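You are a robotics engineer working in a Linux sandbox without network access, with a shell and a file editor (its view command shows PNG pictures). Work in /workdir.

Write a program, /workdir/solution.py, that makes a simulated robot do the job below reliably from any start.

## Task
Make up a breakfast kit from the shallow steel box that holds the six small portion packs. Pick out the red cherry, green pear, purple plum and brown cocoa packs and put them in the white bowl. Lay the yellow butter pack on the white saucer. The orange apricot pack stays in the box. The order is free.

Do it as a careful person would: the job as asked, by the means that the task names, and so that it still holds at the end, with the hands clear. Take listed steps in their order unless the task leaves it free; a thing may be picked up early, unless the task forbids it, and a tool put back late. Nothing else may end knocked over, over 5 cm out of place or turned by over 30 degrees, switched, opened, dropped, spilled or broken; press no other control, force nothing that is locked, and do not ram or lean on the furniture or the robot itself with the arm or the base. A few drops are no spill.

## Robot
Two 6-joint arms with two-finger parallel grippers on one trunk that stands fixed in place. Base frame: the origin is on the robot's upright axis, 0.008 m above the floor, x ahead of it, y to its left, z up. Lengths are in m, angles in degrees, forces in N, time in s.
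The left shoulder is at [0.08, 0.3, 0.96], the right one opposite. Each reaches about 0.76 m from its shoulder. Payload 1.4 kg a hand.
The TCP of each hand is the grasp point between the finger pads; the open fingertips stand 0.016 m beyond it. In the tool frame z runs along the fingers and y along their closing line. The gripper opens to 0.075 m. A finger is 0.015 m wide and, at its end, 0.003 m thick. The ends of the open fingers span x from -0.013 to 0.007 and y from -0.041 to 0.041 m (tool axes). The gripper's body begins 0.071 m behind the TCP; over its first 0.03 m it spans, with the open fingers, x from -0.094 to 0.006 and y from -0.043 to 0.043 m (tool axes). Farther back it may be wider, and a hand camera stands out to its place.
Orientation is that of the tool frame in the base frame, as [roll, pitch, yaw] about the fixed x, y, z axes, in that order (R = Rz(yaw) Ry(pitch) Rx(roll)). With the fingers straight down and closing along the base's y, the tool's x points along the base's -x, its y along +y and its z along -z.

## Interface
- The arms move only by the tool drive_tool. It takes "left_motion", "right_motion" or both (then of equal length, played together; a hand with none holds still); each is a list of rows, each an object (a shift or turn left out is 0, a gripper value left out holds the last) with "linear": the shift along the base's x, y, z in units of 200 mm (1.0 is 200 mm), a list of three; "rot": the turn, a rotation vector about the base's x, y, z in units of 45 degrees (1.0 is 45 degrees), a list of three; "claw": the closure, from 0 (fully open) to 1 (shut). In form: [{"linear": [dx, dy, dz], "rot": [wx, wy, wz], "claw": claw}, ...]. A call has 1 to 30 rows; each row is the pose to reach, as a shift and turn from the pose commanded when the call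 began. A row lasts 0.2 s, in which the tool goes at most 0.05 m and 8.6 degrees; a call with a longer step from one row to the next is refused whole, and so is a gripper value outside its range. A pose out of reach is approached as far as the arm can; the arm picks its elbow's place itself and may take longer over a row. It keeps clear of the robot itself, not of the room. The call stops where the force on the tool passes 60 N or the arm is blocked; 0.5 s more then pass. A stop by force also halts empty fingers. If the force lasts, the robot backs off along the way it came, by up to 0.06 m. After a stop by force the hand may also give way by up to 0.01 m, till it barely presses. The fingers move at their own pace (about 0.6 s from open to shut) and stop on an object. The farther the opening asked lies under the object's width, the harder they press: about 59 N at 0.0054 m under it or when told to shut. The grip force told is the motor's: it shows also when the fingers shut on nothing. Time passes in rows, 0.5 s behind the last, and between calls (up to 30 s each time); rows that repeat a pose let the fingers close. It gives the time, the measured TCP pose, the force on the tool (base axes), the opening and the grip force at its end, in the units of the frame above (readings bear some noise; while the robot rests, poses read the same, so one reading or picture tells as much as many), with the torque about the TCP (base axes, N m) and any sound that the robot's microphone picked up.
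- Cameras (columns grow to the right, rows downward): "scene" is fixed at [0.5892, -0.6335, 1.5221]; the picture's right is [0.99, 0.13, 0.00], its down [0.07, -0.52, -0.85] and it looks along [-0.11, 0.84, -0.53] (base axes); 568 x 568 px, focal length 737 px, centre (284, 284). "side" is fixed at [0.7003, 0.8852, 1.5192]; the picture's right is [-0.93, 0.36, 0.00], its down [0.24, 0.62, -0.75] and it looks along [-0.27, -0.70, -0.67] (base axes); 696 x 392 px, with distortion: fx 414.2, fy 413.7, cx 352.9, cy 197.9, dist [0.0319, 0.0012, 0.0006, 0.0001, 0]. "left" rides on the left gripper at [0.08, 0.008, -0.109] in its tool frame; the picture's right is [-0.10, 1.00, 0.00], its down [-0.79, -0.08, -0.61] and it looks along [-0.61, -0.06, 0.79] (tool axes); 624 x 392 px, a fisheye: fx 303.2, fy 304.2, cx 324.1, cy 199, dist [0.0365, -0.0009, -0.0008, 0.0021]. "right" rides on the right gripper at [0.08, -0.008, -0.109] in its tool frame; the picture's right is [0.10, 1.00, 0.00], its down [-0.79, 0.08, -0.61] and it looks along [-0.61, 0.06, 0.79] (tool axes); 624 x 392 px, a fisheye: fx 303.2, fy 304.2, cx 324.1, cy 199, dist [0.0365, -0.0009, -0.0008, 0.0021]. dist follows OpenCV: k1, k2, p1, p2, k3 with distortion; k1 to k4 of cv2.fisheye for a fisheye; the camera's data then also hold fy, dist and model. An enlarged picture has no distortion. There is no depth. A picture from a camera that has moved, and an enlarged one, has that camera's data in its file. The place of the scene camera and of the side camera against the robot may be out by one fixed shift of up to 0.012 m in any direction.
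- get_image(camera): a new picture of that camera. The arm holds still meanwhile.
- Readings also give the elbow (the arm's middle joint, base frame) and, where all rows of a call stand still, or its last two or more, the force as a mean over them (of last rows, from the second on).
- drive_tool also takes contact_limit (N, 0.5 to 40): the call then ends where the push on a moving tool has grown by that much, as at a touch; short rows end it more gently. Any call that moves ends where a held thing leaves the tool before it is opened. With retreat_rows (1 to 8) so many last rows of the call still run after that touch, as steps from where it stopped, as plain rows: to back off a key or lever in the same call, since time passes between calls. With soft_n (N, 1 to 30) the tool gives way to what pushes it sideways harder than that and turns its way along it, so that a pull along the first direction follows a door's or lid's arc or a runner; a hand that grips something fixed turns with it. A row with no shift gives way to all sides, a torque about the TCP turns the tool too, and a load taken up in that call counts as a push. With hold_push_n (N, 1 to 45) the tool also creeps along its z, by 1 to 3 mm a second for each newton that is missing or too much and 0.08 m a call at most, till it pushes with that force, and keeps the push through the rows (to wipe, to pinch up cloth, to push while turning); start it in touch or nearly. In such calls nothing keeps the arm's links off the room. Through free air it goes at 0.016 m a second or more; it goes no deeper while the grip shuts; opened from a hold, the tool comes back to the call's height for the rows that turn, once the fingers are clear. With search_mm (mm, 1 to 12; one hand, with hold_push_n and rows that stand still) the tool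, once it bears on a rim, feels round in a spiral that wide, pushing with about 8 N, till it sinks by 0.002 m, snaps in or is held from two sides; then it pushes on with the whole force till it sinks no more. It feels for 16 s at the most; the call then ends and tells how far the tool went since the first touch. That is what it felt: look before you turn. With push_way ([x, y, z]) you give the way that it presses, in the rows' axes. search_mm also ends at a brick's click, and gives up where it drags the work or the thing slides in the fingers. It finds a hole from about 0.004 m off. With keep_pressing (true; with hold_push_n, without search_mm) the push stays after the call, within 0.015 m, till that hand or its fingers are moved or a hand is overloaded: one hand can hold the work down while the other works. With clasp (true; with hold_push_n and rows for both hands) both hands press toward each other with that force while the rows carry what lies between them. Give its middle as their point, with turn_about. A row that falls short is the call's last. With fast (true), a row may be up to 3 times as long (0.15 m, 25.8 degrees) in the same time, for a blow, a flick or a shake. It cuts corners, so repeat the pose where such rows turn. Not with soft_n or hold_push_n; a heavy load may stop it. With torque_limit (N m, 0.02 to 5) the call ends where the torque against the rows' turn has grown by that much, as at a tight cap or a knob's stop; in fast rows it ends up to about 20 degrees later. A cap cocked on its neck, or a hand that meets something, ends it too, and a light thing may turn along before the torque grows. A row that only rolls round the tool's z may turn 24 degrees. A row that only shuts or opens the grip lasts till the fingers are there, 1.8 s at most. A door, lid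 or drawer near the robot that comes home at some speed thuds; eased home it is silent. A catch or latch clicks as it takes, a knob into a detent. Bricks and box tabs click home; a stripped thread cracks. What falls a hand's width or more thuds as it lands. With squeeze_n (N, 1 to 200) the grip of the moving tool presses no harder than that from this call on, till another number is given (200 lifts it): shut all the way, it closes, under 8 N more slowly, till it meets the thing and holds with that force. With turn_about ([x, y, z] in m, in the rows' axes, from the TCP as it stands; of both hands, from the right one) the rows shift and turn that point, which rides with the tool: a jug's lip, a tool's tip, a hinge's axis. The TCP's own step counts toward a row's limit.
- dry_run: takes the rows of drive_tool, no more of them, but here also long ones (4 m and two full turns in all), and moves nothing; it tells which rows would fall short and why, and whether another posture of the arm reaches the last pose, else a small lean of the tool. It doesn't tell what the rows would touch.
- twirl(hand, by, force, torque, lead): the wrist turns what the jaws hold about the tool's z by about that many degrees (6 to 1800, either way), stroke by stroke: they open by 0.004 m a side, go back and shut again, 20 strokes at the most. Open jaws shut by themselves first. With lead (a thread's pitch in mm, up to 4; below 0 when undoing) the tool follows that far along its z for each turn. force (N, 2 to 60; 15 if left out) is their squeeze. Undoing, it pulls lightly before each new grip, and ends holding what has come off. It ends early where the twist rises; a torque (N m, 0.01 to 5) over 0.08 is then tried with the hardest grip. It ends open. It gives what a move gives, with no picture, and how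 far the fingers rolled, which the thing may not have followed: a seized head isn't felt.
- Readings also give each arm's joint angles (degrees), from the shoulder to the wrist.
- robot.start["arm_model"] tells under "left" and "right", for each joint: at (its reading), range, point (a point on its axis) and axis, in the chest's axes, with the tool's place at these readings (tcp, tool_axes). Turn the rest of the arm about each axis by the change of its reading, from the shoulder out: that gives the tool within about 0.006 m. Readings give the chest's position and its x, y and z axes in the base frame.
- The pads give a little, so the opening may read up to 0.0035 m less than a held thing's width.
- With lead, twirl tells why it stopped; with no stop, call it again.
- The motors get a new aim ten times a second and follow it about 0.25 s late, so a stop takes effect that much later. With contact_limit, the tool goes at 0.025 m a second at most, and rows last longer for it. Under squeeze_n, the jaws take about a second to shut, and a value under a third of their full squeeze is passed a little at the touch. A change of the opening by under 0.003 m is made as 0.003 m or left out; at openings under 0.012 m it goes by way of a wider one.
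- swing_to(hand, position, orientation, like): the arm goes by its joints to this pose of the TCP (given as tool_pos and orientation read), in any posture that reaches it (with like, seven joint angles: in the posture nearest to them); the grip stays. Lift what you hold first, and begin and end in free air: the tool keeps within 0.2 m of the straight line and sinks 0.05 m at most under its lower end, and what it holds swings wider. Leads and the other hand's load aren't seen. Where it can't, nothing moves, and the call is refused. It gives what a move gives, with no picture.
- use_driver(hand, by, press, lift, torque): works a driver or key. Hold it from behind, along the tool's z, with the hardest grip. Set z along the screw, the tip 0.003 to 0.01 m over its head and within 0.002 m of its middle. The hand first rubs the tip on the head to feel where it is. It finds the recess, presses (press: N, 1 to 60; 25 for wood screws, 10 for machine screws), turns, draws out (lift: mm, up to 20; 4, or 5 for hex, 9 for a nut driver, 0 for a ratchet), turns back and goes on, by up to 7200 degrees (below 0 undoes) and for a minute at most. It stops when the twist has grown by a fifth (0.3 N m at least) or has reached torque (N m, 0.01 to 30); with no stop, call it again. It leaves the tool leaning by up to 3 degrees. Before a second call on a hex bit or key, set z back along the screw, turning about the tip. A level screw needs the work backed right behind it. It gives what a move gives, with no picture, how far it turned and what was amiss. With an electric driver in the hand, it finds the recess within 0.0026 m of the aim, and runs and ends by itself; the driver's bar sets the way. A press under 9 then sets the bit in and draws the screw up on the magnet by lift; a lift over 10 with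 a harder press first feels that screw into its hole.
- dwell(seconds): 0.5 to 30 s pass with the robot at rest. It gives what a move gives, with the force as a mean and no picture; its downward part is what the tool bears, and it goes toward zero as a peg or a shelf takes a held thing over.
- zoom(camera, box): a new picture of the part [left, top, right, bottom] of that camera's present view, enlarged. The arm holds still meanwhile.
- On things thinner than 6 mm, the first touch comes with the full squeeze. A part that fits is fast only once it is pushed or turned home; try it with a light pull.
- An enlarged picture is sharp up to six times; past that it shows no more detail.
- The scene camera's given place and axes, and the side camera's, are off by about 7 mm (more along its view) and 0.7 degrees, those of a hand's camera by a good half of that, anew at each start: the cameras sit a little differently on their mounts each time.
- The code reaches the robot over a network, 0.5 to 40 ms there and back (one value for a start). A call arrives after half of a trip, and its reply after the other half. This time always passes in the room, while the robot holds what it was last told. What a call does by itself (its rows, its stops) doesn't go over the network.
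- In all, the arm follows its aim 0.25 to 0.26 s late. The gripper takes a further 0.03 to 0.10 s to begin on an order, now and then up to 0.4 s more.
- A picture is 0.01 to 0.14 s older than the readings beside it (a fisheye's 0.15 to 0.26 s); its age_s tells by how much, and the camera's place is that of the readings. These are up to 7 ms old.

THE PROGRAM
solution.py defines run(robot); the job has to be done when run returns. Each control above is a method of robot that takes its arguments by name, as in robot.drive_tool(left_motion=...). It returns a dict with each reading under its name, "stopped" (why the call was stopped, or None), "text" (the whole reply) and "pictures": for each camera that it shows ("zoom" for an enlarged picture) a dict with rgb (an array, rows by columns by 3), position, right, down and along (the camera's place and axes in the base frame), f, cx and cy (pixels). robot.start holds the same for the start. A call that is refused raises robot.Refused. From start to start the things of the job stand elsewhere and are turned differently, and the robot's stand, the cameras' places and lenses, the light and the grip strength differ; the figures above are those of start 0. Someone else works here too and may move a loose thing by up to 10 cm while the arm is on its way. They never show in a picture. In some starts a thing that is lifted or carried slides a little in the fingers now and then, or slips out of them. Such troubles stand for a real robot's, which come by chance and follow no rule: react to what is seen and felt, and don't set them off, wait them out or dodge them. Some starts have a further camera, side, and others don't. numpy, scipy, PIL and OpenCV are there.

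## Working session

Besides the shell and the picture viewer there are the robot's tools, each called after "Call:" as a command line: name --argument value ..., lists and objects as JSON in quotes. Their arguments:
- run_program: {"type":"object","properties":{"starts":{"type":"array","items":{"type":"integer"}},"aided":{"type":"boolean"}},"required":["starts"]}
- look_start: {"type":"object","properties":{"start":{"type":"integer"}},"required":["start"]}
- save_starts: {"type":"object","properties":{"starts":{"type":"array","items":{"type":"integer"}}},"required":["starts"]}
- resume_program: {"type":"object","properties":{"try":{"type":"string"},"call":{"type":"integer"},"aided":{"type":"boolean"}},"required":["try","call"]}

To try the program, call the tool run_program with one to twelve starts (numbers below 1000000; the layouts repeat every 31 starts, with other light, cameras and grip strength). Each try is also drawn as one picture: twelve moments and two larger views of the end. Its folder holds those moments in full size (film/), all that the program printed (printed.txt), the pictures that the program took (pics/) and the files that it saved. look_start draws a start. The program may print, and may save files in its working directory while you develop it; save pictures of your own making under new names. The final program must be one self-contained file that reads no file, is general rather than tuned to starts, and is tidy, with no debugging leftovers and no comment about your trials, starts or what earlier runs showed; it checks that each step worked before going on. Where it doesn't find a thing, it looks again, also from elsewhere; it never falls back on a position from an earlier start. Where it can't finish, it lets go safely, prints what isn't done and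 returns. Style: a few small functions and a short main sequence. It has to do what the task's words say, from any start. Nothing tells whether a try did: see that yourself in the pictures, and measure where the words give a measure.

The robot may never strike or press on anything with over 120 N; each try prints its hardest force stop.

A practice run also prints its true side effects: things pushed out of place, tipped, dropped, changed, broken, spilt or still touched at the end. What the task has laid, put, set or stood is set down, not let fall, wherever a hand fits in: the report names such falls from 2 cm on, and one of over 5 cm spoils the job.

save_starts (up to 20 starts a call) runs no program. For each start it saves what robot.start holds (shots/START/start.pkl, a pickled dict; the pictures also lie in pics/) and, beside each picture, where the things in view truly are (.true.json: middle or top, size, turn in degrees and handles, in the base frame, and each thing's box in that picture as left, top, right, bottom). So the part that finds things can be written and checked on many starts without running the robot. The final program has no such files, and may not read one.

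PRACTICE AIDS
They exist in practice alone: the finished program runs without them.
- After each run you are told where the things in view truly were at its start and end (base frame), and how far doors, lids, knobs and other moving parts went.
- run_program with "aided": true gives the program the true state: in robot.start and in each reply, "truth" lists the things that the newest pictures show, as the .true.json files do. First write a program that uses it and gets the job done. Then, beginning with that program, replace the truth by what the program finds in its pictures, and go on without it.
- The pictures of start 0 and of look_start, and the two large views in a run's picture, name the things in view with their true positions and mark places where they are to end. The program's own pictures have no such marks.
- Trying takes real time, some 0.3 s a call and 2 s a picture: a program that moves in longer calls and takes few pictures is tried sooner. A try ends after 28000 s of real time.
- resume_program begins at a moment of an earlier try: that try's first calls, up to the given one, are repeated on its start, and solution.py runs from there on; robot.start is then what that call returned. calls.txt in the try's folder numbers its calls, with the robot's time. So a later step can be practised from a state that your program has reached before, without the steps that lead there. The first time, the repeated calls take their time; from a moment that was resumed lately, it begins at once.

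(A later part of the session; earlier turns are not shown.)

```bash
cd /workdir && cat my/final.sh && sh my/final.sh && wc solution.py && cat solution.py
```

```text
cd /workdir
python3 my/build.py /tmp/full.py core.py arm.py job.py
python3 - <<'P'
import re
s=open('/tmp/full.py').read()
s=s.replace('def trace(*a): pass\n\n','')
s=''.join(l for l in s.splitlines(True) if not l.lstrip().startswith('trace('))
assert 'trace' not in s
open('/workdir/solution.py','w').write(s)
print(len(s.splitlines()),'lines; longest',max(map(len,s.splitlines())))
P
python3 -c "import solution"
1113 lines; longest 120
 1113  6928 55325 solution.py
"""Breakfast kit: four portion packs go into the bowl, the butter pack onto the saucer.

The fixed cameras give a first map of packs, box and dishes. The hand camera measures each thing
again just before it is used, and the printed lids also show how the hand truly stands.
"""
import base64
import zlib
from contextlib import contextmanager
from operator import itemgetter

import cv2
import numpy as np
from scipy.ndimage import gaussian_filter1d
from scipy.signal import fftconvolve
from scipy.spatial.transform import Rotation

JOB = {"cherry": "bowl", "pear": "bowl", "plum": "bowl", "cocoa": "bowl", "butter": "saucer"}
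INK = {"cherry": (0.74, 0.19, 0.25), "pear": (0.54, 0.67, 0.25), "plum": (0.40, 0.21, 0.44),
       "cocoa": (0.39, 0.26, 0.20), "butter": (0.84, 0.67, 0.16), "apricot": (0.97, 0.61, 0.15)}
# The print on the six lids, one bit a pixel, in the order of INK.
PRINT = (
    "eNrt18Fq2zAYAODfUbFyMPbVB2PvEXLMISQtexHvDXJbYKFWGmhfYm+yi4VhrzGVHXLYxbcFZqLply3JaZo2UFh3sCDmQ0i/JMd/fkfK/"
    "6CJdTwhMIdlLiWboVOYoBN0qA2dY3TQ+ZOUvnLhhwE6RFN19ZwTYzUmIWiYFGouOmpAx5kReWidwtr2pzCn2K/XGqNNnHNeRM5ZdNSv1p"
    "1agzIxTvqOrdnM9Yu18z9s8Lbm7SUzJo2LRr8Ka5IIKMyo5AB2xkzCznj1e1MZ18TaE86k/GlN2Y6ZubQpbEzazOELc/sjPe967p97/sZ"
    "7AO+XVDURtEyh0PYEZSkstEE7O3XunOeSpUHrpXZ0ge34+15MPzyy3cMTZ90+de5oL4S0Ls4bXrcPvvUoet2+8ZBfQ349037ghaWREKUq"
    "HejwjH3nu54ftBPtbc9UO37RpGdo/dG6GrcOtStt3GcFrefO5OBMT8zOeGN9bQ1Lz3nS85JU3HhlvJPfbrNff3ZDfg359UI7kH1UZ2WBB"
    "azxaioitkDvQZCSQtbZKwlE6Lrv/JpvVL5pL2/49i6MsNgYj53DU3O+/d65UD5c5sDMvTNuYybovHNmHcCLLvlmdNW6PVeAc7uzJ9oeFn"
    "im3Xh7vD8ztKRNtl+IZp4N+TXk13FjMk1AvRPW+F8jDccAAeQEy0Vn74l9Zx/NAhAcy1EY0XodibJncaZfeRR2vtHx0eqp1nvQ7tZtTY7"
    "t+268jckvdfCsR+r1TsfkeEbQztFhz+oXwzpj1ky9WtL9LTw+Dvk15NdljTdZI1UtOnxWz8+KlGFK6kQVJ7bySj/xRKANyiCujGP1UduH"
    "Vc79eMIftuglvzeeopcnHk9xvDHGKbQD5TAuqtbeGdNKze1cGB/6hlNz7Rj9gVMcrw0lOkWrc0XWnnNG9ovtu30tQ369Pb/+AtfSnWY=")
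LID = dict(zip(INK, np.unpackbits(np.frombuffer(zlib.decompress(base64.b64decode(PRINT)), "u1"))
               .reshape(6, 72, 96).astype("f4")))

# Usual sizes in metres; the pictures give the actual ones.
PACK = np.array([0.0443, 0.0333, 0.0145])
BOX, BOX_RIM, BOX_FLOOR = np.array([0.265, 0.162, 0.030]), 0.0095, 0.004
DISH_RADIUS, DISH_LIP = {"bowl": 0.069, "saucer": 0.0655}, 0.0028
DISH_HEIGHT = {"bowl": 0.057, "saucer": 0.019}
DISH_FLOOR = {"bowl": 0.014, "saucer": 0.009}
# Shares of a dish's radius: its flat bottom, and the part in which a pack counts as served.
DISH_FLAT = {"bowl": 0.5, "saucer": 0.6}
DISH_INSIDE = {"bowl": 0.85, "saucer": 0.7}

# The left arm and its hand; the right one is its twin.
SHOULDER, SHOULDER_OFFSET = np.array([0.06, 0.3, 0.96]), 0.02
LINKS, FOREARM_BEND, LONGEST_SPAN = np.array([0.264, 0.2523, 0.074]), 13.76, 0.511
WRIST_TO_TCP = np.array([0.0441, 0, 0.1663])
FINGERTIP, HAND_CAMERA = np.array([0.005, 0, 0.016]), np.array([0.08, 0, -0.109])
LEVEL_TOOL = np.array([[0, 0, 1.0], [0, 1, 0], [-1, 0, 0]])
FULL_GAP = 0.075
DEAD_BAND = np.array([0.2, 0.8, 0.5, 0.35, 0.25, 0.3])  # degrees by which each joint trails its aim

TRUST_IN_READING = np.array([0.3, 0.3, 0.15])
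SQUEEZE = 20  # N: enough to hold a pack, gentle on thin plastic
LIKELY, SURE = 1.05, 1.35  # matches of a block's fit
AT_FINGERTIPS = [170, 0, 480, 250]  # that part of the hand camera's picture
TRAVEL_HEIGHT, CLEARANCE = 0.085, 0.022
UP = np.array([0, 0, 1.0])


class Setback(Exception):
    """A step didn't work out; the pack has to be looked for and taken anew."""


# ---------------------------------------------------------------- geometry

def rot(axes, *degrees):
    angles = np.stack(np.broadcast_arrays(*degrees), -1)
    turns = Rotation.from_euler(axes, angles.reshape(-1, len(axes)), degrees=True)
    return turns.as_matrix().reshape(angles.shape[:-1] + (3, 3))


def frame(R=np.eye(3), p=(0, 0, 0)):
    T = np.eye(4)
    T[:3, :3], T[:3, 3] = R, p
    return T


def apply(T, points):
    return points @ T[:3, :3].T + T[:3, 3]


def rotvec(R):
    return Rotation.from_matrix(R).as_rotvec(degrees=True)


def turn(vector):
    return Rotation.from_rotvec(vector, degrees=True).as_matrix()


def between(A, B, share):
    return frame(turn(share * rotvec(B[:3, :3] @ A[:3, :3].T)) @ A[:3, :3], A[:3, 3] + share * (B - A)[:3, 3])


def heading(vector):
    return np.degrees(np.arctan2(vector[..., 1], vector[..., 0]))


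def slope_of(vector):
    """The angle from straight down."""
    return np.degrees(np.arctan2(np.hypot(*vector[:2]), -vector[2]))


def way(degrees):
    return rot("Z", degrees)[..., 0]


def levelled(T):
    return frame(rot("Z", heading(T[:3, 0])), T[:3, 3])


def along_ray(eye, point, height):
    return eye + (point - eye) * (height - eye[2]) / (point[..., 2:] - eye[2])


def tool_axes(azimuth, tilt, lean=0):
    """Fingers tilted from straight down toward the azimuth, with the camera behind them."""
    return rot("ZXY", azimuth, lean, 90 - tilt) @ LEVEL_TOOL


def combinations(*ranges):
    return [a.ravel() for a in np.meshgrid(*ranges, indexing="ij")]


def block(size, counts=(3, 3, 2)):
    return np.stack(combinations(*[np.linspace(-s / 2, s / 2, n) for s, n in zip(size, counts)]), -1)


def spread(R, size):
    """How a block's bulk spreads in space: the same for all turns that look alike."""
    return R * (size / PACK[0]) ** 2 @ np.swapaxes(R, -1, -2)


def grid(columns, rows, step):
    x, y = np.meshgrid(np.arange(columns) - (columns - 1) / 2, (rows - 1) / 2 - np.arange(rows))
    return np.stack([x, y, 0 * x], -1) * step


def blur(image, sigma):
    return cv2.GaussianBlur(image, (0, 0), sigma)


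def finger_thickness(from_tip):
    return np.interp(from_tip, [0, 0.027, 0.069], [0.003, 0.008, 0.026])


def hand_points(gap):
    """Points on fingers, body and camera, in the tool frame."""
    near, far = np.r_[0:0.04:0.005, 0.04:0.08:0.008], np.r_[0:0.04:0.01]
    finger = FINGERTIP + [0, gap / 2, 0] + np.r_[
        np.c_[0 * near, finger_thickness(near), -near],
        np.c_[-0.011 - 0.85 * far, 0.003 + 0.1 * far, -far], [[0, 0, 0], [-0.011, 0, 0]]]
    body = block([0.11, 0.1, 0.04], (2, 5, 3)) + [-0.044, 0, -0.08]
    stick = np.linspace([0.015, 0, -0.11], [0.075, 0, -0.11], 7)
    camera = block([0.03, 0.044, 0.03], (3, 3, 3)) @ rot("Y", -37.7).T + [0.0885, 0, -0.12]
    return np.r_[finger, finger * [1, -1, 1], body, stick, camera]


# ---------------------------------------------------------------- pictures

class View:
    """A picture with the pose of its camera."""

    def __init__(self, picture, correction=np.eye(4)):
        self.lens = picture
        self.rgb = picture["rgb"].astype("f4")
        self.pale = self.rgb.min(2)
        axes = np.c_[picture["right"], picture["down"], picture["along"]]
        self.pose = correction @ frame(Rotation.from_matrix(axes).as_matrix(), picture["position"])

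    @property
    def eye(self):
        return self.pose[:3, 3]

    def pixel(self, points):
        lens, d = self.lens, (points - self.eye) @ self.pose[:3, :3]
        off_axis = np.hypot(d[..., 0], d[..., 1]) + 1e-9
        if lens.get("model") == "fisheye":
            r, terms = np.arctan2(off_axis, d[..., 2]), lens["dist"][::-1]
        else:
            r, terms = off_axis / np.maximum(d[..., 2], 1e-3), lens.get("dist", [0, 0])[1::-1]
        r = r * np.polyval([*terms, 1], r * r)
        focal = [lens["f"], lens.get("fy", lens["f"])]
        return d[..., :2] * (r / off_axis)[..., None] * focal + [lens["cx"], lens["cy"]]

    def sample(self, image, points):
        at = np.clip(self.pixel(points) - 0.5, -9999, 9999).astype("f4")
        return cv2.remap(image, at[..., 0], at[..., 1], cv2.INTER_LINEAR, borderMode=cv2.BORDER_REPLICATE)

    def shows(self, points):
        at = self.pixel(points)
        return ((at > 0) & (at < self.rgb.shape[1::-1])).all(-1)

    def box_around(self, centre, radius):
        at = self.pixel(centre + radius * way(np.arange(0, 360, 20)))
        return np.clip([at.min(0), at.max(0)], 0, self.rgb.shape[1::-1]).astype(int).ravel().tolist()


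def fit_lid(view, name, lid, scale):
    """Fits a lid's print to the picture: gives how well it matches, the words that match best, and the pose."""
    step, guess = PACK[0] * scale / 96, lid
    points, bits = grid(96, 72, step)[2:-2, 2:-2], LID[name][2:-2, 2:-2]
    prior = np.diag([0, 0, 10, 3, 3, 0, 0, 0, 0, 0])
    for sigma in np.repeat([5, 3, 2, 1.3], 3):
        seen, model = blur(view.sample(view.pale, apply(lid, points)), sigma), blur(bits, sigma)
        light = np.stack([model, 1 + 0 * model, model * points[..., 0], model * points[..., 1]], -1).reshape(-1, 4)
        weight = np.ones(model.size)
        for _ in range(2):
            shade = np.linalg.lstsq(light * weight[:, None], seen.ravel() * weight, rcond=None)[0]
            gain = max(shade[0], 5)
            miss = (seen.ravel() - light @ shade) / gain
            weight = 1 / np.hypot(1, miss / 0.15)
        down, right = np.gradient((seen / gain + model) / 2, step)
        ray = points - apply(np.linalg.inv(lid), view.eye)
        slope = np.stack([right, -down, (down * ray[..., 1] - right * ray[..., 0]) / ray[..., 2]], -1)
        effect = np.c_[slope.reshape(-1, 3), np.cross(points, slope).reshape(-1, 3), light] * weight[:, None]
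        drift = np.linalg.inv(guess) @ lid
        drift = np.r_[drift[:3, 3], np.radians(rotvec(drift[:3, :3])), np.zeros(4)]
        change = np.linalg.lstsq(np.r_[effect, prior], -np.r_[miss * weight, prior @ drift], rcond=None)[0]
        lid = lid @ frame(turn(np.degrees(change[3:6])), change[:3])
    match = {n: cv2.matchTemplate(seen[6:38, 4:-4], blur(LID[n], sigma)[8:40, 6:-6], cv2.TM_CCOEFF_NORMED).item()
             for n in LID}
    return match[name], sorted(LID, key=match.get, reverse=True), lid


def lid_guesses(view, plane, reach, scale):
    """Matches, names and rough poses of what looks most like lids in that plane, near its origin."""
    step = PACK[0] * scale / 32
    size = int(2 * reach / step) + 40
    points = apply(plane, grid(size, size, step))
    top = blur(view.sample(view.pale, points) * view.shows(points), 0.8)
    grain = np.random.default_rng(0).normal(0, 3, top.shape).astype("f4")
    prints = {n: blur(cv2.resize(LID[n], (33, 25), interpolation=cv2.INTER_AREA), 0.8)[1:-1, 1:-1] for n in LID}
    matches = {}
    for yaw in range(0, 360, 10):
        warp = cv2.getRotationMatrix2D(((size - 1) / 2,) * 2, -yaw, 1)
        turned = cv2.warpAffine(top, warp, top.shape) + grain
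        for name, small in prints.items():
            match = np.pad(cv2.matchTemplate(turned, small, cv2.TM_CCOEFF_NORMED), [(11, 11), (15, 15)])
            matches[name, yaw] = cv2.warpAffine(match, warp, top.shape, flags=cv2.WARP_INVERSE_MAP)
    for match, at in peaks(np.max(list(matches.values()), 0), points, 12, 0.018):
        name, yaw = max(matches, key=lambda key: matches[key][at])
        if match > 0.45:
            yield match, name, frame(plane[:3, :3] @ rot("Z", yaw), points[at])


def find_lids(view, guesses, scale):
    found = {}
    for _, name, guess in sorted(guesses, key=itemgetter(0), reverse=True)[:18]:
        if all(np.linalg.norm(guess[:3, 3] - lid[:3, 3]) > 0.012 for lid in found.values()):
            match, words, lid = fit_lid(view, name, guess, scale)
            if match > 0.4 and (words[0] != name or match < 0.85):
                match, words, lid = max((fit_lid(view, n, lid, scale) for n in words[:2]), key=itemgetter(0))
            if match > 0.8:
                found.setdefault(words[0], lid)
    return found


def ink_map(view, name):
    """How much each pixel has the pack's colour, from 0 to 1."""
    colour = (blur(view.rgb, 0.8) + 4) / (np.median(view.rgb, (0, 1)) + 4)
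    tint = colour / colour.sum(-1, keepdims=True) - 1 / 3
    inks = {n: np.divide(ink, sum(ink)) - 1 / 3 for n, ink in INK.items()}
    strength = {n: tint @ ink / np.linalg.norm(ink) for n, ink in inks.items()}
    off_hue = np.arccos((strength[name] / (np.linalg.norm(tint, axis=-1) + 1e-6)).clip(-1, 1))
    share = (4 * strength[name] / np.linalg.norm(inks[name]) - 1.3).clip(0, 1) * np.exp(-(off_hue / 0.4) ** 4)
    return (share * (strength[name] >= np.max(list(strength.values()), 0))).astype("f4")


def colour_spots(view, name, centre, reach, count):
    """Middles of pack-sized patches of the pack's colour."""
    points = centre + grid(int(reach / 0.0015), int(reach / 0.0015), 0.003)
    ink = view.sample(ink_map(view, name), points) * view.shows(points)
    ink *= np.linalg.norm(points - centre, axis=-1) < reach
    return [points[at] for match, at in peaks(blur(ink, 4) - blur(ink, 10), points, count, 0.04) if match > 0.03]


def face_match(view, ink, pale, name, p, half):
    """How well a block's three faces in view, given by their half axes, show the pack's colour or print."""
    faces = np.concatenate([np.roll(block([1.5, 1.5, 0], (4, 4, 1)) + UP, i + 1, 1) for i in range(3)])
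    match = view.sample(ink, p[:, None] + faces @ half).reshape(-1, 3, 16).mean(2)
    lid = half * np.c_[np.sign(np.linalg.det(half)), np.ones((len(p), 2))][..., None]
    seen = view.sample(pale, p[:, None] + (grid(12, 9, 2 / np.array([12, 9, 1])).reshape(-1, 3) + UP) @ lid)
    bits = cv2.resize(blur(LID[name], 2), (12, 9), interpolation=cv2.INTER_AREA).ravel()
    bits = (np.c_[bits, bits[::-1]] - bits.mean()) / bits.std() / len(bits)
    match[:, 2] = np.maximum(match[:, 2], 1.8 * ((seen @ bits).max(1) / (seen.std(1) + 3)) ** 3)
    area = np.abs(np.cross(np.roll(half, 1, 1), np.roll(half, 2, 1)) @ (p - view.eye)[..., None])[..., 0]
    return np.average(match, 1, area)


def edge_match(view, ink, image, p, half, width):
    """How sharply a block's nine edges in view show, less the pack's colour that lies outside them."""
    edges = np.concatenate([np.roll([(t, *side) for side in [(1, 1), (1, -1), (-1, 1)]
                                     for t in np.linspace(-0.75, 0.75, 5)], i, 1) for i in range(3)])
    out = np.repeat(np.cross((p - view.eye)[:, None], half), 15, 1)
    length, at, outer = np.linalg.norm(out, axis=2), edges @ half, edges.min(1) == -1
    out *= (width / length * np.sign((out * at).sum(2)))[..., None]
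    at += p[:, None]
    step = np.linalg.norm(view.sample(image, at + out) - view.sample(image, at - out), axis=2)
    spill = np.average(view.sample(ink, at + out * (1 + 0.002 / width)), 1, length * outer)
    return np.average(np.tanh(step / 0.4), 1, length ** 0.5 * np.where(outer, 1, 0.4)) - 0.4 * spill


def body_guesses(view, spot, floors, size, hunch, count=18000):
< truncated lines 320-808 >
...cross) + 90 + 180 * (side // 2)
    R = tool_axes(azimuth + swivel, tilt, lean)
    askew = np.degrees(np.arccos(np.abs((R[..., 1] * across).sum(1)).clip(0, 1)))
    gap = width + left + right + 0.0005 * askew
    tip = scene.place(name) - (back * length + 0.005)[:, None] * way(azimuth) + (left - right)[:, None] / 2 * R[..., 1]
    p = tip - R @ FINGERTIP + UP * (np.abs(R[:, 2, 1]) * gap / 2 + 0.0005 + size[2] / 2 - depth)[:, None]
    cost = (arm.strain(R, p) + tilt / 30 + (np.maximum(wanted_tilt - tilt, 0) / 20) ** 2 + 3 * np.abs(back) + askew / 15
            + np.abs(lean) / 18 + 0.02 / depth + 0.0016 / left + 0.0016 / right + np.where(gap > FULL_GAP, np.inf, 0)
            - 0.5 * way(azimuth + swivel) @ way(heading(scene.place(name) - arm.shoulder)))
    best = (np.inf,)
    for part in np.array_split(np.argsort(cost), 100):
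        if cost[part[0]] >= best[0]:
            break
        shut = hand_points(0)
        points = posed(R[part], p[part], shut + (hand_points(1) - shut) * gap[part, None, None])
        hit = (scene.heights(points, name) - points[..., 2]).max(1).clip(0)
        best = min(best, *zip(cost[part] + 300 * hit, hit, part))
    if best[0] == np.inf or best[1] > (0.003 if scene.lies_in(name, JOB[name]) else 0.008):
        raise Setback("the fingers can't get at it")
    i = best[2]
    return frame(R[i], p[i]), gap[i], width[i]


def plan_entry(scene, name, grasp, gap):
    """From where the fingers come to the pack and take it away: from above, or slantwise under a rim."""
    aside, azimuth = combinations([0, 0.015, 0.03, 0.05], range(0, 360, 30))
    offsets = 0.06 * UP + aside[:, None] * way(azimuth)
    sweep = np.linspace(offsets / 10, offsets, 10)[:, :, None]
    hand, pack = apply(grasp, hand_points(gap)) + sweep, apply(scene.pose[name], block(scene.size[name])) + sweep
    touches = (scene.heights(hand) > hand[..., 2]).sum((0, 2)) + (scene.heights(pack, name) > pack[..., 2]).sum((0, 2))
    best = (touches + 300 * aside).argmin()
    return frame(p=offsets[best] if aside[best] else CLEARANCE * UP) @ grasp


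def plan_touch(arm, scene, name, gap):
    """The tool pose that rests the fingertips on the middle of the pack."""
    top = scene.place(name) + UP * scene.size[name][2] / 2
    swing, tilt = combinations([0, -15, 15, -30, 30], np.arange(10, 56, 2.5))
    R = tool_axes(heading(top - arm.shoulder) + swing, tilt)
    p = top - R @ FINGERTIP
    points = posed(R, p, hand_points(gap))
    hit = (scene.heights(points, name) - points[..., 2]).max(1).clip(0)
    best = (arm.strain(R, p) + tilt / 30 + 300 * hit).argmin()
    return frame(R[best], p[best])


def plan_release(arm, scene, name, held):
    """The tool pose that sets the held pack down lowest and flattest in its dish."""
    kind = JOB[name]
    others = sum(scene.lies_in(n, kind) for n in scene.size if n != name)
    outward = heading(scene.place(kind) - arm.shoulder)
    azimuth, tilt, lean, nearer = combinations(outward + np.arange(-30, 31, 15), np.arange(10, 71, 2.5),
                                               [0, -10, 10], np.arange(0, 0.036, 0.007))
    R = tool_axes(azimuth, tilt, lean)
    aside = (kind == "bowl") * 0.017 * (-1) ** others * way(azimuth + 90)
    p = scene.place(kind) + 0.1 * UP + aside - nearer[:, None] * way(outward) - R @ held[:3, 3]
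    pack = apply(held, block(scene.size[name]))
    points = posed(R, p, np.r_[pack, hand_points(arm.gap + 0.008)])
    rise = scene.heights(points, name) - points[..., 2]
    pack_rests, hand_is_clear = rise[:, :len(pack)].max(1), rise[:, len(pack):].max(1) + 0.002
    p[:, 2] += np.maximum(pack_rests - 0.004, hand_is_clear)
    fall, slant = (hand_is_clear - pack_rests).clip(0), np.degrees(np.arccos((R @ held[:3, 2])[:, 2].clip(-1, 1)))
    height = p[:, 2] + (R @ held[:3, 3])[:, 2] - scene.counter
    cost = (arm.strain(R, p) + 100 * fall + 60 * height + (slant / 25) ** 2 + 40 * nearer
            + np.abs(azimuth - outward) / 100 + np.abs(lean) / 30)
    i = cost.argmin()
    if cost[i] == np.inf:
        raise Setback(f"the {kind} is out of reach")
    return frame(R[i], p[i])


def tilt_to_reach(arm, spot):
    tilt = np.arange(10, 71, 2.5)
    strain = arm.strain(tool_axes(heading(spot - arm.shoulder), tilt), spot)
    return tilt[(strain.clip(0, 100) + tilt / 10 - (strain == np.inf) * tilt / 5).argmin()]


# ---------------------------------------------------------------- the steps

def read_lids(arm, scene, view, guesses):
    """Measures lids. Those that lie flat show the hand's skew and the map's shift."""
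    lids = find_lids(view, guesses, scene.scale)
    flat = [n for n in lids if n in scene.untouched and lids[n][2, 2] > 0.98]
    if flat:
        R, tcp = turn(np.degrees(np.cross(np.median([lids[n][:3, 2] for n in flat], 0), UP))), arm.pose[:3, 3]
        fix = frame(R, tcp - R @ tcp)
        arm.skew, view.pose, lids = R @ arm.skew, fix @ view.pose, {n: fix @ lid for n, lid in lids.items()}
        scene.follow({n: lids[n] for n in flat})
    for name, lid in lids.items():
        scene.note_lid(name, lid)
    return lids


def sight_lids(arm, scene, view, spot):
    known = [(0.6, n, scene.lid(n)) for n in scene.size if view.shows(scene.place(n))]
    guesses = lid_guesses(view, frame(p=spot + UP * PACK[2] / 2), 0.15, scene.scale)
    return read_lids(arm, scene, view, [*guesses, *known])


def sight_pack(arm, scene, name):
    """Measures the pack by its print or else by its colour and edges. A weak fit is only kept as a hunch."""
    view, hunch = arm.look(AT_FINGERTIPS), scene.hunch[name]
    if name in sight_lids(arm, scene, view, hunch[:3, 3]):
        return True
    fits = [fit_body(view, name, patch, scene.floors(view.eye, patch, name), scene.pack, hunch[:3, :3])
            for patch in colour_spots(view, name, hunch[:3, 3], 0.11, 2)
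            if slope_of(patch - view.eye) < 70 and scene.within_bounds(patch)]
    for match, pose in sorted((fit for fit in fits if fit[0] > LIKELY), key=itemgetter(0), reverse=True):
        faces = [pose @ frame(R, R @ UP * PACK[2] / 2) for R in rot("XZ", [0, 0, 180, 180], [0, 180, 0, 180])]
        lids = read_lids(arm, scene, view, [(1, name, T) for T in faces if T[:3, 2] @ (view.eye - T[:3, 3]) > 0])
        if name in lids:
            return True
        if not lids:
            scene.hunch[name] = pose
            if match > SURE:
                scene.note(name, pose)
            return match > SURE
    return False


def sight_dish(arm, scene, kind):
    """Measures the dish by its outline; gives how far it is from where it was expected."""
    view, expected = arm.look(), scene.place(kind)
    match, centre = fit_outline(view, expected, scene.radius[kind] + DISH_LIP)
    if match < 0.5:
        return np.inf
    centre = along_ray(view.eye, centre, expected[2] + np.clip(centre[2] - expected[2], -0.015, 0.015))
    scene.shift(kind, frame(p=(centre - expected) * [1, 1, 0]))
    return np.linalg.norm(scene.place(kind) - expected)


def places_to_look(robot, scene, name):
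    """Where the pack should be, then wherever the fixed cameras show its colour, then all around."""
    spot = scene.place(name if name in scene.pose else "box").copy()
    yield spot
    for look in fixed_cameras(robot):
        yield from filter(scene.within_bounds, colour_spots(look(), name, spot, 0.25, 2))
    yield from map(scene.place, ("box", "bowl", "saucer"))


def locate_pack(arm, scene, name):
    for spot in places_to_look(arm.robot, scene, name):
        scene.hunch[name] = frame(scene.hunch[name][:3, :3], spot)
        for distance, swing in ((0.2, 0), (0.28, 0), (0.2, 40), (0.2, -40)):
            arm.travel(plan_view(arm, scene, scene.hunch[name][:3, 3], distance, swing), scene.level, FULL_GAP)
            if sight_pack(arm, scene, name):
                return
    raise Setback("it isn't to be seen")


def locate_dish(arm, scene, kind):
    """Looks till the dish shows where it was last seen; failing that, asks the fixed cameras."""
    for distance in (0.2, 0.24, 0.3, 0.22):
        arm.travel(plan_view(arm, scene, scene.place(kind), distance), scene.level)
        if sight_dish(arm, scene, kind) < 0.02:
            return
    if not any(survey_dishes(scene, look, look(), [kind]) for look in fixed_cameras(arm.robot)):
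        raise Setback(f"the {kind} isn't to be seen")


def slide_free(arm, scene, name):
    """Slides the pack away from the box's walls, with the fingertips resting lightly on it."""
    box, gap, roomy = scene.pose["box"], 0.013, BOX[:2] / 2 - 0.06
    seat = apply(np.linalg.inv(box), scene.place(name))[:2]
    touch = arm.above(plan_touch(arm, scene, name, gap), -0.008)
    slid = frame(p=box[:3, :2] @ (seat.clip(-roomy, roomy) - seat)) @ touch
    scene.untouched.discard(name)
    arm.travel(arm.above(touch, 0.03), scene.level, gap)
    for pose in (touch, arm.above(slid, 0), arm.above(slid, 0.03)):
        arm.move(pose)


def approach(arm, scene, name):
    """Hovers over the pack, as low as lets the camera see it, and looks again; gives the grasp."""
    wanted_tilt = min(tilt_to_reach(arm, scene.place(JOB[name]) * [1, 1, 0] + UP * (scene.counter + 0.025)), 48)
    for _ in range(4):
        grasp, gap, width = plan_grasp(arm, scene, name, wanted_tilt)
        height = np.interp(slope_of(grasp[:3, 2]), [20, 36], [0.035, 0.08]) if scene.lies_in(name, "box") else 0.08
        arm.travel(arm.above(grasp, height), scene.level, gap)
        expected, bulk = scene.place(name), scene.bulk(name)
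        if not sight_pack(arm, scene, name):
            locate_pack(arm, scene, name)
        shift = scene.place(name) - expected
        if np.linalg.norm(shift) < 0.015 and np.linalg.norm(scene.bulk(name) - bulk) < 0.17:
            return arm.above(frame(p=shift) @ grasp, 0), gap, width
    raise Setback("it doesn't lie still")


def line_up(arm, scene, name, grasp, gap):
    """Brings the fingers just over the pack, and sideways as a look from there calls for: (entry, grasp)."""
    entry = arm.above(plan_entry(scene, name, grasp, gap), 0)
    place, across = scene.place(name), way(heading(grasp[:3, 1]))
    floor = place[2:] - scene.size[name][2] / 2
    for _ in range(3):
        arm.travel(entry, scene.level, gap)
        match, pose = fit_body(arm.look(AT_FINGERTIPS), name, place, floor, scene.pack, scene.hunch[name][:3, :3])
        miss = (pose[:3, 3] - place) @ across
        if match < LIKELY or not 0.002 < abs(miss) < 0.012:
            break
        shift = frame(p=miss * across)
        place, entry, grasp = apply(shift, place), shift @ entry, shift @ grasp
    return entry, grasp


def pick(arm, scene, name, entry, grasp, gap, width):
    """Closes the fingers on the pack; gives its pose in the hand."""
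    scene.untouched.discard(name)
    arm.move(grasp)
    blocked = arm.pose[2, 3] > grasp[2, 3] + 0.01
    if not blocked:
        arm.set_gap(0)
    if blocked or abs(arm.gap - width) > 0.005:
        arm.set_gap(gap)
        arm.move(entry)
        raise Setback("the fingers didn't get hold of it")
    held = np.linalg.inv(arm.pose) @ scene.pose[name]
    held[1, 3] = 0
    arm.load = apply(held, block(scene.size[name]))
    return held


def lower_into_dish(arm, scene, name, held):
    """Carries the pack low, looks whether the dish still stands there, and sets the pack down."""
    kind = JOB[name]
    level = scene.counter + max(DISH_HEIGHT[kind], BOX[2]) + CLEARANCE
    for _ in range(3):
        arm.travel(arm.clear_of(plan_release(arm, scene, name, held), level), level)
        if sight_dish(arm, scene, kind) < 0.015:
            break
        locate_dish(arm, scene, kind)
    release = plan_release(arm, scene, name, held)
    arm.travel(arm.above(release, 0.02), level)
    arm.move(release)


def let_go(arm, scene, name, held):
    """Opens the fingers and lifts them clear; notes where the pack should now be."""
    pose, arm.load = arm.pose @ held, None
    pose[2, 3] = min(pose[2, 3], scene.heights(pose[:3, 3], name) + 0.015)
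    scene.hunch[name], scene.pose[name] = pose @ np.linalg.inv(scene.pose[name]) @ scene.hunch[name], pose
    arm.set_gap(arm.gap + 0.009)
    arm.move(arm.above(arm.pose, 0.03))


def carry(arm, scene, name):
    """Takes the pack to its dish. After a setback, a pack still in the hand is put back."""
    grasp, gap, width = approach(arm, scene, name)
    entry, grasp = line_up(arm, scene, name, grasp, gap)
    held = pick(arm, scene, name, entry, grasp, gap, width)
    try:
        arm.move(entry)
        lower_into_dish(arm, scene, name, held)
    except Setback:
        arm.set_gap(0)
        if arm.gap > width / 2:
            arm.travel(entry, scene.level)
            arm.move(arm.above(grasp, 0.003))
        raise
    finally:
        let_go(arm, scene, name, held)


@contextmanager
def attempt(robot, what):
    """Reports a setback and goes on."""
    try:
        yield
    except (Setback, robot.Refused) as setback:
        print(f"{what}: {setback}")


def serve(arm, scene, name):
    """Tries till the pack has been set down in its dish; one that falls on the way is taken up again."""
    for setbacks in range(4):
        with attempt(arm.robot, name):
            locate_dish(arm, scene, JOB[name])
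            locate_pack(arm, scene, name)
            if setbacks and scene.cramped(name):
                slide_free(arm, scene, name)
                locate_pack(arm, scene, name)
            carry(arm, scene, name)
            locate_dish(arm, scene, JOB[name])
            sight_pack(arm, scene, name)
            if scene.lies_in(name, JOB[name]):
                return
        check_box(arm, scene)


def check_box(arm, scene):
    middle = scene.place("box") - UP * (BOX[2] - BOX_FLOOR - PACK[2] / 2)
    with attempt(arm.robot, "box"):
        arm.travel(plan_view(arm, scene, middle, 0.28), scene.level, FULL_GAP)
        sight_lids(arm, scene, arm.look(AT_FINGERTIPS), middle)


def misplaced(scene):
    return [name for name in INK if not scene.lies_in(name, JOB.get(name, "box"))]


def make_kit(arm, scene):
    check_box(arm, scene)
    for _ in range(2):
        if to_do := [name for name in JOB if name in misplaced(scene)]:
            for name in to_do:
                serve(arm, scene, name)
            check_box(arm, scene)


def run(robot):
    arms, scene = [Arm(robot, "left"), Arm(robot, "right")], Scene()
    with attempt(robot, "stopped"):
        survey(robot, arms, scene)
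        nearer, other = sorted(arms, key=lambda arm: np.linalg.norm(arm.shoulder - scene.place("box")))
        other.withdraw()
        make_kit(nearer, scene)
    for arm in arms:
        with attempt(robot, arm.hand + " arm"):
            arm.withdraw()
    faults = [f"the {name} pack isn't known to be in the {JOB.get(name, 'box')}" for name in misplaced(scene)]
    faults += ["the butter pack isn't known to lie lid up"] * ("butter" in scene.tumbled)
    print("not done: " + "; ".join(faults) if faults else "done")
```

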